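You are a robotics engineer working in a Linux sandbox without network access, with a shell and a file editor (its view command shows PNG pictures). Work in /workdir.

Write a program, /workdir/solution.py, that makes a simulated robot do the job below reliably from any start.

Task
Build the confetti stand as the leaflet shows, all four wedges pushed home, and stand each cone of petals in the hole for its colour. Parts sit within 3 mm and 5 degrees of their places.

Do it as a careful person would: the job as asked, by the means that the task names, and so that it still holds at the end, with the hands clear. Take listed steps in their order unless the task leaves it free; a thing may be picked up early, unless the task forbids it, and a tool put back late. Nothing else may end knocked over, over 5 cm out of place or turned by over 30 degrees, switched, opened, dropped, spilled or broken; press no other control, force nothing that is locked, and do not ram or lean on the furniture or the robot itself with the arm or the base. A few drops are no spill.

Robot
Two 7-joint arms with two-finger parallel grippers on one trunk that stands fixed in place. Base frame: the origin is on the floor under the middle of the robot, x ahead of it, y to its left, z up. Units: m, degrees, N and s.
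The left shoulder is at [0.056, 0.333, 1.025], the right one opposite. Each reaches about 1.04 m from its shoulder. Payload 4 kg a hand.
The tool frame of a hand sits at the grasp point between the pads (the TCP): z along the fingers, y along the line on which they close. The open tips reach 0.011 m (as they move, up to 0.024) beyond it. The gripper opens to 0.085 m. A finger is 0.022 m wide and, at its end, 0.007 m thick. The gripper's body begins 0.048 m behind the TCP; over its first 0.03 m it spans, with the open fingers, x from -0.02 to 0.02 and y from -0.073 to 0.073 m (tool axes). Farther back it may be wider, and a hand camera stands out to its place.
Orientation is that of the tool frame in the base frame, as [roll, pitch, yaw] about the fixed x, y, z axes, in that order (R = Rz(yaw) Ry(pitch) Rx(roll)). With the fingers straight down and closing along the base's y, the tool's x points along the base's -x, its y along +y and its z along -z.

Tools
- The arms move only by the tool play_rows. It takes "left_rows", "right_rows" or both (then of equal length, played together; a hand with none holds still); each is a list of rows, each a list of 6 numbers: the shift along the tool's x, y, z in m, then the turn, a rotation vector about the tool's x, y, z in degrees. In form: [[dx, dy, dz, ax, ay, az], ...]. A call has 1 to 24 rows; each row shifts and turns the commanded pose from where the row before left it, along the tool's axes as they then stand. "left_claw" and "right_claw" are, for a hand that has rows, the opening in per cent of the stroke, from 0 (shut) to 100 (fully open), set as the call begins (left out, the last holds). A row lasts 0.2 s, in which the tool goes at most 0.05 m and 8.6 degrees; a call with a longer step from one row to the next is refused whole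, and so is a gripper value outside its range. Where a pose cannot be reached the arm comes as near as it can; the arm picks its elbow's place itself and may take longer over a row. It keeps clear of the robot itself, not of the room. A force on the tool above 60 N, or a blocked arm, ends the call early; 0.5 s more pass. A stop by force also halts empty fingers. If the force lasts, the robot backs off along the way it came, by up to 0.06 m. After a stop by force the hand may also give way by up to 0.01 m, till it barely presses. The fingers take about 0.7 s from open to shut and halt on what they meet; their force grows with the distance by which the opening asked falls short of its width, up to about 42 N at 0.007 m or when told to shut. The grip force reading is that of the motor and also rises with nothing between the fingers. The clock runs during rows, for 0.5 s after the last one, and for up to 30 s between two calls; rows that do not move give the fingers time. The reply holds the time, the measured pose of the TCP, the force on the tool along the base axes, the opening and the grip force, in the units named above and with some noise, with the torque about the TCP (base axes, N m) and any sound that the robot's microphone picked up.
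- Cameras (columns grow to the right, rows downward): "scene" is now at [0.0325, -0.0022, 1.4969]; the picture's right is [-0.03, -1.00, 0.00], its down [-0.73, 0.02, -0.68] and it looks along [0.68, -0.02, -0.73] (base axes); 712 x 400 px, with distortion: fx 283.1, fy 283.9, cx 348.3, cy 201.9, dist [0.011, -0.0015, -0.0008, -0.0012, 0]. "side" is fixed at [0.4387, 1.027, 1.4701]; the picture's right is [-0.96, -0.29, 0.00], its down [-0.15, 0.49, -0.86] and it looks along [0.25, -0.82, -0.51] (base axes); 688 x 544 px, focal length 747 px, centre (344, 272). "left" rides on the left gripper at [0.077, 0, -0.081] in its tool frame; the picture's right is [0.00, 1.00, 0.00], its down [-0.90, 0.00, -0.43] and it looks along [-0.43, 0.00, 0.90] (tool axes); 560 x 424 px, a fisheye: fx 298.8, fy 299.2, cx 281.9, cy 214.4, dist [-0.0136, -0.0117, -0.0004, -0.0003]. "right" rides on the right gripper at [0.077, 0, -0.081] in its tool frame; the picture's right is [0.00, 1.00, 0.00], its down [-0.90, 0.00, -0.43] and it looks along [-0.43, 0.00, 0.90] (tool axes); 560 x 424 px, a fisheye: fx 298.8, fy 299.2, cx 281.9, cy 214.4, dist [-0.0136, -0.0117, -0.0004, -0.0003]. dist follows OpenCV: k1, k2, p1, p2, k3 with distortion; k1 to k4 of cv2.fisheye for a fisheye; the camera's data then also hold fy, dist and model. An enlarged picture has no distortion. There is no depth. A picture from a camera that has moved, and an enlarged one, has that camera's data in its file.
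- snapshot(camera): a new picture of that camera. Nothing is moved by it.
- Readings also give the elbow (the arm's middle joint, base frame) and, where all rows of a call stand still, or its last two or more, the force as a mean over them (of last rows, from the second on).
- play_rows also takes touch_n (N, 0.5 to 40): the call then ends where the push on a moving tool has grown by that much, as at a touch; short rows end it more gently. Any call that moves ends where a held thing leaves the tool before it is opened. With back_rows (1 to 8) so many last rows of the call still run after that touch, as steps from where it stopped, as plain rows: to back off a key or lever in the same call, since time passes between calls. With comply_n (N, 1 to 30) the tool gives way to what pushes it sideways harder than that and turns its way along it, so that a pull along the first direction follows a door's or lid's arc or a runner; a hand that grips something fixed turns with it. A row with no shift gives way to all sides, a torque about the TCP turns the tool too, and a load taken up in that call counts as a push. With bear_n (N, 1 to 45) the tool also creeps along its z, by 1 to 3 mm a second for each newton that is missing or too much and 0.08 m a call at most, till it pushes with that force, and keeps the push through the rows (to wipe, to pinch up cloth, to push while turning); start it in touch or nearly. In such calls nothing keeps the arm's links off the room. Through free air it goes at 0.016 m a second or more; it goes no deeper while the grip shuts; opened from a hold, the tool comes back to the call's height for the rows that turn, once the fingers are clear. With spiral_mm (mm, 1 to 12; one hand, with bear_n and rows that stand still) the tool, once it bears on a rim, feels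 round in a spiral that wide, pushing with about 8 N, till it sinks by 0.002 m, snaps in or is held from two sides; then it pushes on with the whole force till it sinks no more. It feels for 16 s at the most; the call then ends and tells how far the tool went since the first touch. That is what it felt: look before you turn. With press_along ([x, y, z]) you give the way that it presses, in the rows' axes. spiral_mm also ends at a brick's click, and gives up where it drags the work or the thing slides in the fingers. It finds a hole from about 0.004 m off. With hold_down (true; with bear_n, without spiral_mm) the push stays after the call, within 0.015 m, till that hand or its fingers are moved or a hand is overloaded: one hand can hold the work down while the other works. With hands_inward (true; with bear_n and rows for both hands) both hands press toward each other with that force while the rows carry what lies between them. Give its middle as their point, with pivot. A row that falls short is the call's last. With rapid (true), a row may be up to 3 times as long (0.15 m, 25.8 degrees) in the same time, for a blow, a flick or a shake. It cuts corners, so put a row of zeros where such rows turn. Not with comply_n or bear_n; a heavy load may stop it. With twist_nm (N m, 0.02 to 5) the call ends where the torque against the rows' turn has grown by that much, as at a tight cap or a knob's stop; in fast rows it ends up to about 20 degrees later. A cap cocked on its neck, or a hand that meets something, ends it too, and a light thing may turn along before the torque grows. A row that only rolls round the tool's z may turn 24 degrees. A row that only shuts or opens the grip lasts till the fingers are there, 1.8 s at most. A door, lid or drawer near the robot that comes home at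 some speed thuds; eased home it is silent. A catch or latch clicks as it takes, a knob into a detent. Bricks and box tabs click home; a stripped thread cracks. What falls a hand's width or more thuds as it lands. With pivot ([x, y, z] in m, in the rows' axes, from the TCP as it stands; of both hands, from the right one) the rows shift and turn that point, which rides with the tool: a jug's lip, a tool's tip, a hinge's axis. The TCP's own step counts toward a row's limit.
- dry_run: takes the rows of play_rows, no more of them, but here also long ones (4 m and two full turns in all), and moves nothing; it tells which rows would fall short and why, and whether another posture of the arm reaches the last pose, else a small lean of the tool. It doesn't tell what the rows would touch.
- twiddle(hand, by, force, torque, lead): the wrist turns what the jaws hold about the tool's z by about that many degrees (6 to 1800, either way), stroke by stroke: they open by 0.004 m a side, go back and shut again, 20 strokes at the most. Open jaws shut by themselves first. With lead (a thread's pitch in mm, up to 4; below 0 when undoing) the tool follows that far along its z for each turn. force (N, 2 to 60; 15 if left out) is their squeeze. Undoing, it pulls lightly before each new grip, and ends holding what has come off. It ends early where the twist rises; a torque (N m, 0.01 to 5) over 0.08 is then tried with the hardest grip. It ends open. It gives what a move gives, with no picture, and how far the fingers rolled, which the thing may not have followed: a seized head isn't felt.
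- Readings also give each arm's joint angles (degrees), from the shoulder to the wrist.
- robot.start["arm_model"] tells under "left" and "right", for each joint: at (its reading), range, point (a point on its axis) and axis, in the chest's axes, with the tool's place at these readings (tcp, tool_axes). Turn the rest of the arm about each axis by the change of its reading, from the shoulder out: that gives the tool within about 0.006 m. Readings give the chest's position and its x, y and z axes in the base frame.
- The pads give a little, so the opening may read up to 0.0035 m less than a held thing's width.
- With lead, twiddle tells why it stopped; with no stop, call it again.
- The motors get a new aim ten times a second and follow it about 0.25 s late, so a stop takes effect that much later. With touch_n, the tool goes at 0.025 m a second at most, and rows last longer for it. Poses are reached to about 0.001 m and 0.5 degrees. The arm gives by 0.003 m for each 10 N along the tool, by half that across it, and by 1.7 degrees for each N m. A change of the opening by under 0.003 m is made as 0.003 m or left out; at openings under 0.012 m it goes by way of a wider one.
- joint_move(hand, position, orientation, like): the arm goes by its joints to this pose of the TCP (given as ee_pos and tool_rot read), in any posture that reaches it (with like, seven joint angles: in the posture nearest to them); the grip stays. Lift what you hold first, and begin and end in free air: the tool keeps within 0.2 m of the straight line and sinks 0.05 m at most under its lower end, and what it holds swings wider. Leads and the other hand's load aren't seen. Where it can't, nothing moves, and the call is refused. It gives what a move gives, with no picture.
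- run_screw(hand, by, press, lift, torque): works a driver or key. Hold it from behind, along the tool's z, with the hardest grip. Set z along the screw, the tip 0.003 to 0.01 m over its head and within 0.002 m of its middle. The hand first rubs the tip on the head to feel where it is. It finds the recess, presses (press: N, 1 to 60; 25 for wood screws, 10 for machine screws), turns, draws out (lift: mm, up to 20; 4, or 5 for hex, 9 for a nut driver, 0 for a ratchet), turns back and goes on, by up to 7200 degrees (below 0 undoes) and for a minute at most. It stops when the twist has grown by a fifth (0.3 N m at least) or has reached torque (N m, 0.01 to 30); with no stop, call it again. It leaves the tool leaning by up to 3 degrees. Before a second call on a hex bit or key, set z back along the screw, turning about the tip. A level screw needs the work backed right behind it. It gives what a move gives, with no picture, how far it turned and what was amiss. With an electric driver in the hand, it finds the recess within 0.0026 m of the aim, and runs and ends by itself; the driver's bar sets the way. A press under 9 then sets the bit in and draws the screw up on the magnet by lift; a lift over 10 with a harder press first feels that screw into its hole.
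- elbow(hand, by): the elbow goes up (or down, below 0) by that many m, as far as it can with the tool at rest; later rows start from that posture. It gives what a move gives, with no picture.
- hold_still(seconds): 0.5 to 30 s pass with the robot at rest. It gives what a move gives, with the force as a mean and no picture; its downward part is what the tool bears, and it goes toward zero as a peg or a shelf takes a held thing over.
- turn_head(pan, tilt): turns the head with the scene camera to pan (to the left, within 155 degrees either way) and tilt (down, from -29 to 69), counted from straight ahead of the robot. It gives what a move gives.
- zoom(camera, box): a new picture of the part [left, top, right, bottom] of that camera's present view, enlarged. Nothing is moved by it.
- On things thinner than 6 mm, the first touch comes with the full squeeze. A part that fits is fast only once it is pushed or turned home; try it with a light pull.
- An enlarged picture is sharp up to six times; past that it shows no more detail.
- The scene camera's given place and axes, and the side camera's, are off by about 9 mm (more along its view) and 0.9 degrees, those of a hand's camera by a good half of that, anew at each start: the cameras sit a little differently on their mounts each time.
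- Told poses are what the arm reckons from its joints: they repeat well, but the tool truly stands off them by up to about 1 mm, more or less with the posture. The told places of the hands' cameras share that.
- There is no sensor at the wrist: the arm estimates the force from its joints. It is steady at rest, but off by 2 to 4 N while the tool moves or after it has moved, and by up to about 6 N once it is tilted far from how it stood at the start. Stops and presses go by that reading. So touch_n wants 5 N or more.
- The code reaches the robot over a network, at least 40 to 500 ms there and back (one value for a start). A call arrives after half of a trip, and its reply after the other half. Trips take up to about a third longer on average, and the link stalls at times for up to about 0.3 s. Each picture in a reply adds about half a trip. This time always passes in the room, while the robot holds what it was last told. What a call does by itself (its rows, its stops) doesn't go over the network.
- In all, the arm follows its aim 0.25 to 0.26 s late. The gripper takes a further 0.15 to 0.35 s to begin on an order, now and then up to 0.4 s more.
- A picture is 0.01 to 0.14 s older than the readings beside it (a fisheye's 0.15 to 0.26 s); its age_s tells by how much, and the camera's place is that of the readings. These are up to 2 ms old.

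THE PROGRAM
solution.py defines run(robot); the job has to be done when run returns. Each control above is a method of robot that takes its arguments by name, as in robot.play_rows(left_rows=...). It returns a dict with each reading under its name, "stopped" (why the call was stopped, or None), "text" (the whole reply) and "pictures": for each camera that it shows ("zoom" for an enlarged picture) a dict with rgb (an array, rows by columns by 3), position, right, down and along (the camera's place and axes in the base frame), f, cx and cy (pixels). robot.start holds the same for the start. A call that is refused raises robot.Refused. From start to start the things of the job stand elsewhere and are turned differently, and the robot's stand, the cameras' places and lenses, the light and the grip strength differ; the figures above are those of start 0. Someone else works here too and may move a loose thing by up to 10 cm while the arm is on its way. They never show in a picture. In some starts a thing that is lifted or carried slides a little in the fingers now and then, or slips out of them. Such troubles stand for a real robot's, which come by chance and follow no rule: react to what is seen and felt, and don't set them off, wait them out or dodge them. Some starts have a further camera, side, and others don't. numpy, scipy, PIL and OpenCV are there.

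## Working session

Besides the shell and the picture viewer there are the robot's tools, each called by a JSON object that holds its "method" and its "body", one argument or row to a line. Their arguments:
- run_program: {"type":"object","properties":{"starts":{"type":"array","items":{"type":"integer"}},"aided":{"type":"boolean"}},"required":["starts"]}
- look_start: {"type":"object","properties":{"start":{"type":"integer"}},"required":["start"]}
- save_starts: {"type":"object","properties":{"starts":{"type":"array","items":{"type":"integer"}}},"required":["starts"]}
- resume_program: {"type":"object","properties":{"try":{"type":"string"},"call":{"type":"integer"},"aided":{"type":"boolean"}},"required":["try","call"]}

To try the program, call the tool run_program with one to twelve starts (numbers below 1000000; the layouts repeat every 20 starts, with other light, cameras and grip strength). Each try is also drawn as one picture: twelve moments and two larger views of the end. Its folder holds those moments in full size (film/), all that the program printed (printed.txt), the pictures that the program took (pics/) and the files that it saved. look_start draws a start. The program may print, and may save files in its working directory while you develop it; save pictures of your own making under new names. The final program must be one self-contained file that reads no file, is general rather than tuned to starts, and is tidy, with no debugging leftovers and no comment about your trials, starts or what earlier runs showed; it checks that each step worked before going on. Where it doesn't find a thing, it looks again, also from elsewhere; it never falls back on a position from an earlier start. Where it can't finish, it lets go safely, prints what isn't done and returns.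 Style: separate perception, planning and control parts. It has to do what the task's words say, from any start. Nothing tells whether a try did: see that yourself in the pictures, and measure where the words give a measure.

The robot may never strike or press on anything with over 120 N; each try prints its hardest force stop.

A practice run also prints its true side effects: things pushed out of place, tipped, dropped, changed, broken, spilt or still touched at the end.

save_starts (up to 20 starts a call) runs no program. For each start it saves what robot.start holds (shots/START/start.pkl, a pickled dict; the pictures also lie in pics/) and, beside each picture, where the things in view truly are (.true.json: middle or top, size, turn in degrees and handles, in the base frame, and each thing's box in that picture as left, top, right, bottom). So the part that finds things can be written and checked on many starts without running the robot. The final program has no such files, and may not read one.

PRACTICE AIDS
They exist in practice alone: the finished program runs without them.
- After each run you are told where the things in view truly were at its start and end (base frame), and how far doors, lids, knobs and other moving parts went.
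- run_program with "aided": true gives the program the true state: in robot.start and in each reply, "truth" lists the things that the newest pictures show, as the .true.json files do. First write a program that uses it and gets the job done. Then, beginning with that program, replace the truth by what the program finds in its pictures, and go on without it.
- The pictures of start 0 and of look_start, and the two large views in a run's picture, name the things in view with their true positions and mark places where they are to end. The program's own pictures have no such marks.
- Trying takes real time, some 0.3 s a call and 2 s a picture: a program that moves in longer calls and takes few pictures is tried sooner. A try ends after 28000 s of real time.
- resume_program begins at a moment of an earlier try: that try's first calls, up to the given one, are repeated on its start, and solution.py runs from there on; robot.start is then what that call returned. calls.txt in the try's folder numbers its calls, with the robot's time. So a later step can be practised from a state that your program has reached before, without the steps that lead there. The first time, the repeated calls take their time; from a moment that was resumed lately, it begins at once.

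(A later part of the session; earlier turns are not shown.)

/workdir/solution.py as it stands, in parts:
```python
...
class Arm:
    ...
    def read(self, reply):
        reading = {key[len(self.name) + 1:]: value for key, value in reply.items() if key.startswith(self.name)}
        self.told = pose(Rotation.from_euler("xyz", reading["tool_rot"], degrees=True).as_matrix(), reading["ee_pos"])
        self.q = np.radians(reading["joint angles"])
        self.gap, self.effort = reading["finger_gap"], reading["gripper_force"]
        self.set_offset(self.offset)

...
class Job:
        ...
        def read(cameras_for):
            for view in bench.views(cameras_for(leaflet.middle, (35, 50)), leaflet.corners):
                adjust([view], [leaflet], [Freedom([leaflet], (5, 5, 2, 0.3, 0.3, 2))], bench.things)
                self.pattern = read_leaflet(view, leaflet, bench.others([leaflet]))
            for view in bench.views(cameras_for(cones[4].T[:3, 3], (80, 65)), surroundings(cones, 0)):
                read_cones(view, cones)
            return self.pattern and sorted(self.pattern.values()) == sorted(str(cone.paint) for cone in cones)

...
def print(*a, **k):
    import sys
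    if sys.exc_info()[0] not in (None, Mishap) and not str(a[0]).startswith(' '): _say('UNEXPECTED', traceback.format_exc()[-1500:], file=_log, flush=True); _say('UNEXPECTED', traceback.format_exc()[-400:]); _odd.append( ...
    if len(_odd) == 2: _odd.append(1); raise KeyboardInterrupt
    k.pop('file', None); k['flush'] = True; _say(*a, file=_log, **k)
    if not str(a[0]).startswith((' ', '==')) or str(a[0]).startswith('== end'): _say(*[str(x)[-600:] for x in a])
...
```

View /workdir/runs/036_start53/film.png

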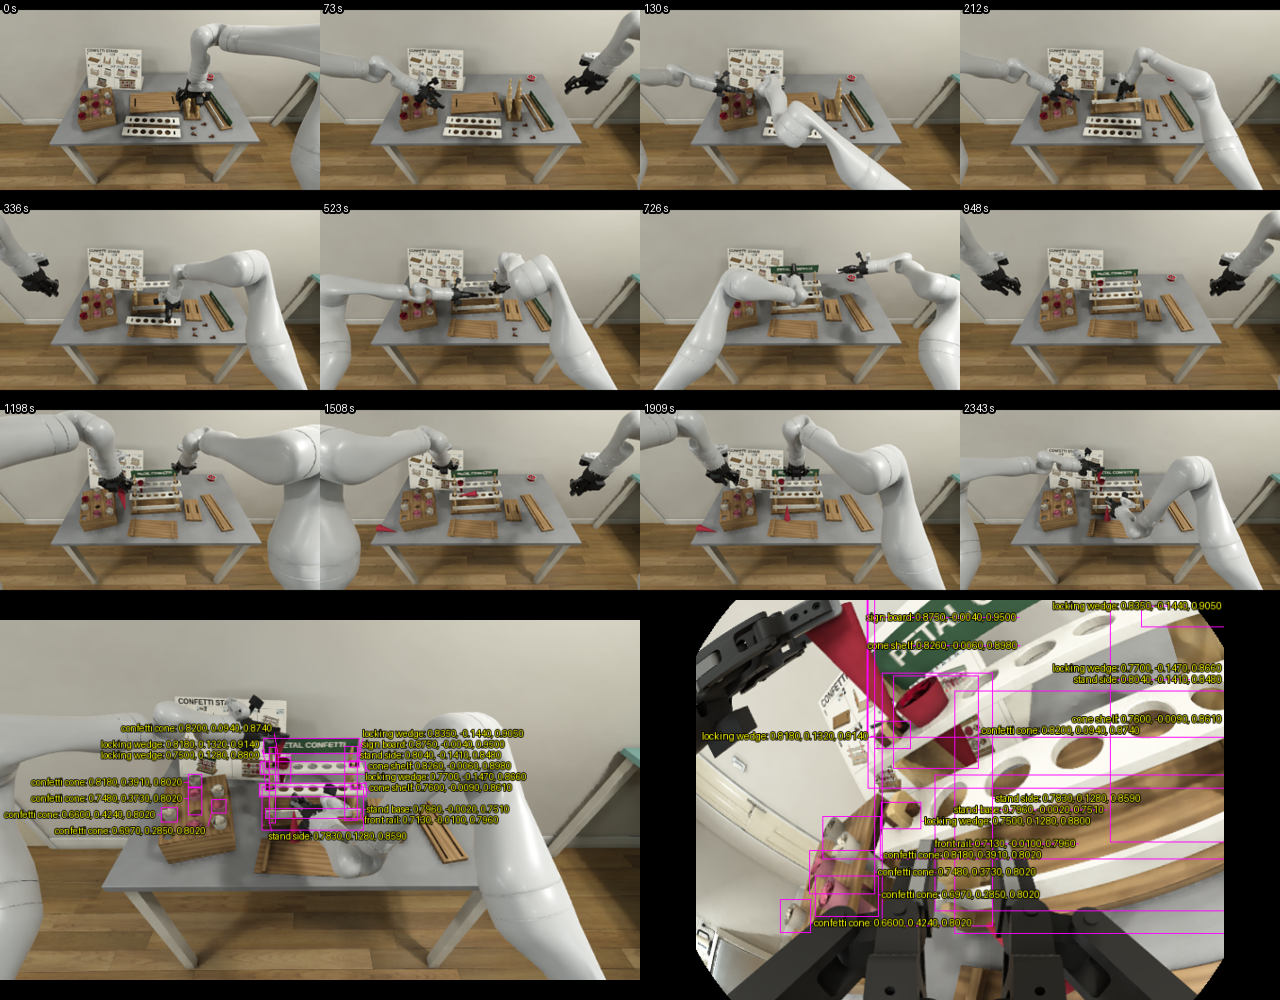

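```bash
cd /workdir; cp dev/old/final_a.py solution.py; wc -l solution.py; python3 -c "
import ast,importlib.util
ast.parse(open('solution.py').read())
s=importlib.util.spec_from_file_location('s','solution.py');m=importlib.util.module_from_spec(s);s.loader.exec_module(m);print('imports ok',callable(m.run))"
echo '--- leftovers / file access:'; grep -nE "open\(|pickle|truth|imwrite|imread|np\.load|np\.save|DUMP|RESUME|VERBOSE|EXPERIMENT|/workdir|TODO|start [0-9]" solution.py
echo '--- imports:'; grep -nE "^(import|from) " solution.py
echo '--- same as run 032?'; ls runs/032_start47 | head -12; md5sum solution.py $(ls runs/032_start*/*.py 2>/dev/null) | awk '{print $1}' | sort | uniq -c
cat $(ls dev/old/ctx_b/p[0-9]*_*.py | LC_ALL=C sort) | md5sum; ls -l --time-style=full-iso dev/old/final_a.py; ls -ld --time-style=full-iso runs/032_start47
echo '--- first use of those start numbers:'; for n in 47 49 50 51 52 53 54 55 56 57 58 59; do ls -d runs/*_start$n | head -1; done | xargs
echo '--- printed in run 032:'; for d in runs/032_start*; do echo "$d: $(tr '\n' '|' < $d/printed.txt | cut -c1-420)"; done
```

```text
2378 solution.py
imports ok True
--- leftovers / file access:
--- imports:
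6:import itertools
8:import cv2
9:import numpy as np
10:from scipy.spatial import ConvexHull
11:from scipy.spatial.distance import cdist
12:from scipy.spatial.transform import Rotation
--- same as run 032?
calls.txt
film
film.png
pics
printed.txt
solution.py
     13 88a948fb235e154507340bd2471d1156
88a948fb235e154507340bd2471d1156  -
-rw-r--r-- 1 agent agent 121239 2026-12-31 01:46:16.246852374 +0000 dev/old/final_a.py
drwxr-xr-x 4 agent agent 4096 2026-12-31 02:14:49.431071324 +0000 runs/032_start47
--- first use of those start numbers:
runs/032_start47 runs/032_start49 runs/032_start50 runs/032_start51 runs/032_start52 runs/032_start53 runs/032_start54 runs/032_start55 runs/032_start56 runs/032_start57 runs/032_start58 runs/032_start59
--- printed in run 032:
runs/032_start47: the front rail: the rail slipped out of the fingers|The stand is built and filled.|
runs/032_start49: The stand is built and filled.|
runs/032_start50: the upper shelf: the shelf slipped out of the fingers|cone 5 from the right on the upper shelf: the fingers met something on the way to the cone|cone 5 from the right on the upper shelf: the fingers met something on the way to the cone|cone 5 from the right on the upper shelf: the fingers met something on the way to the cone|cone 5 from the right on the upper shelf: the fingers met something on the way to the cone|co
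runs/032_start51: The stand is built and filled.|
runs/032_start52: The stand is built and filled.|
runs/032_start53: The stand is built and filled.|
runs/032_start54: The stand is built and filled.|
runs/032_start55: The stand is built and filled.|
runs/032_start56: The stand is built and filled.|
runs/032_start57: the upper right wedge: the wedge is not where it was|The stand is built and filled.|
runs/032_start58: the lower left wedge: the wedge is not where it was|The stand is built and filled.|
runs/032_start59: The stand is built and filled.|
```

```bash
cd /workdir; cat runs/032_start50/printed.txt
```

```text
the upper shelf: the shelf slipped out of the fingers
cone 5 from the right on the upper shelf: the fingers met something on the way to the cone
cone 5 from the right on the upper shelf: the fingers met something on the way to the cone
cone 5 from the right on the upper shelf: the fingers met something on the way to the cone
cone 5 from the right on the upper shelf: the fingers met something on the way to the cone
cone 5 from the right on the upper shelf: the fingers met something on the way to the cone
cone 5 from the right on the upper shelf: the fingers met something on the way to the cone
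cone 5 from the right on the upper shelf: the fingers met something on the way to the cone
The stand is built and filled.
```

View /workdir/runs/032_start50/film.png

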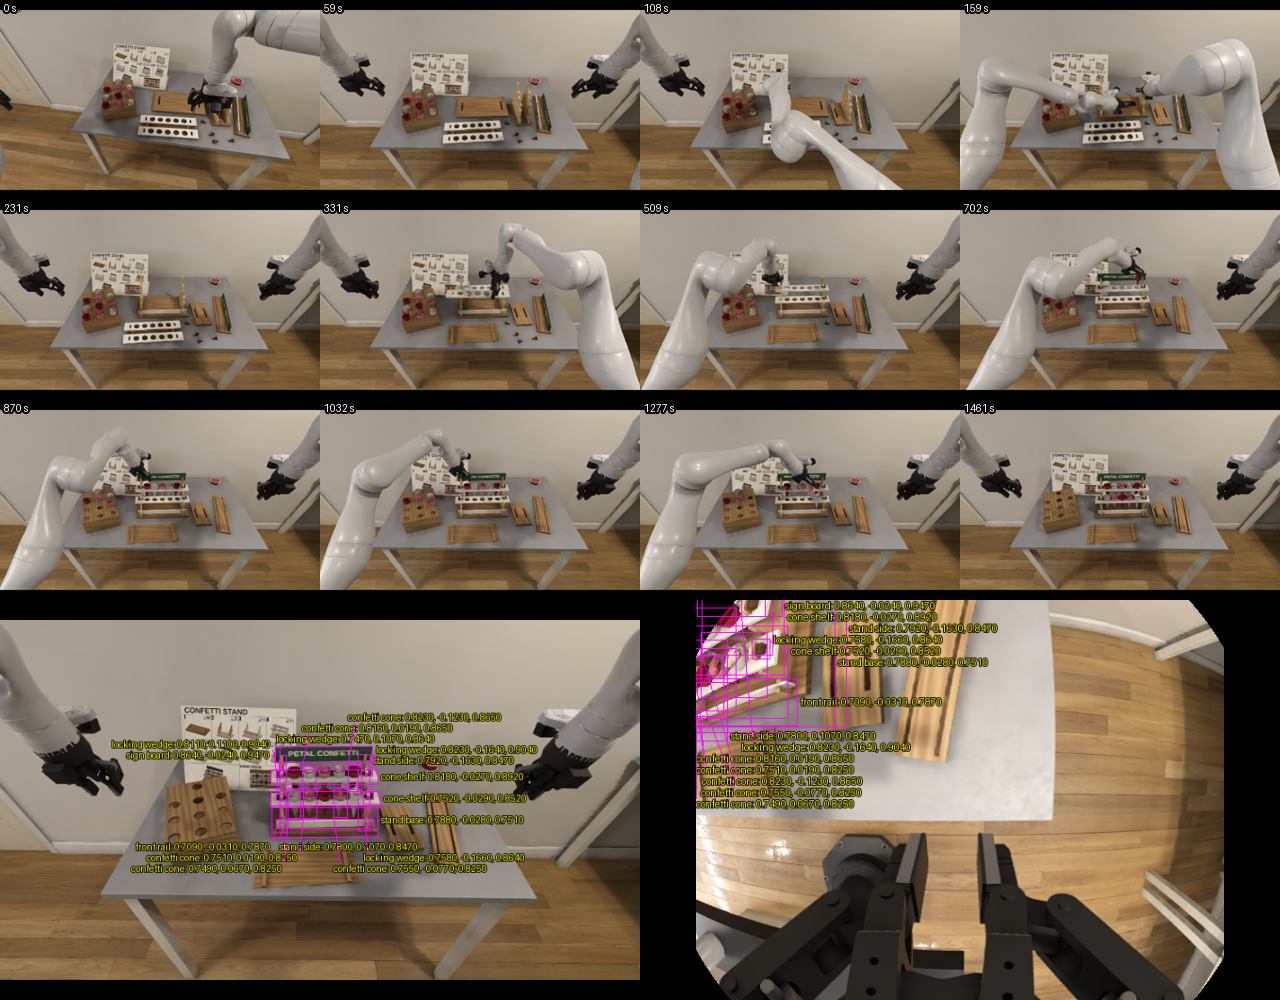

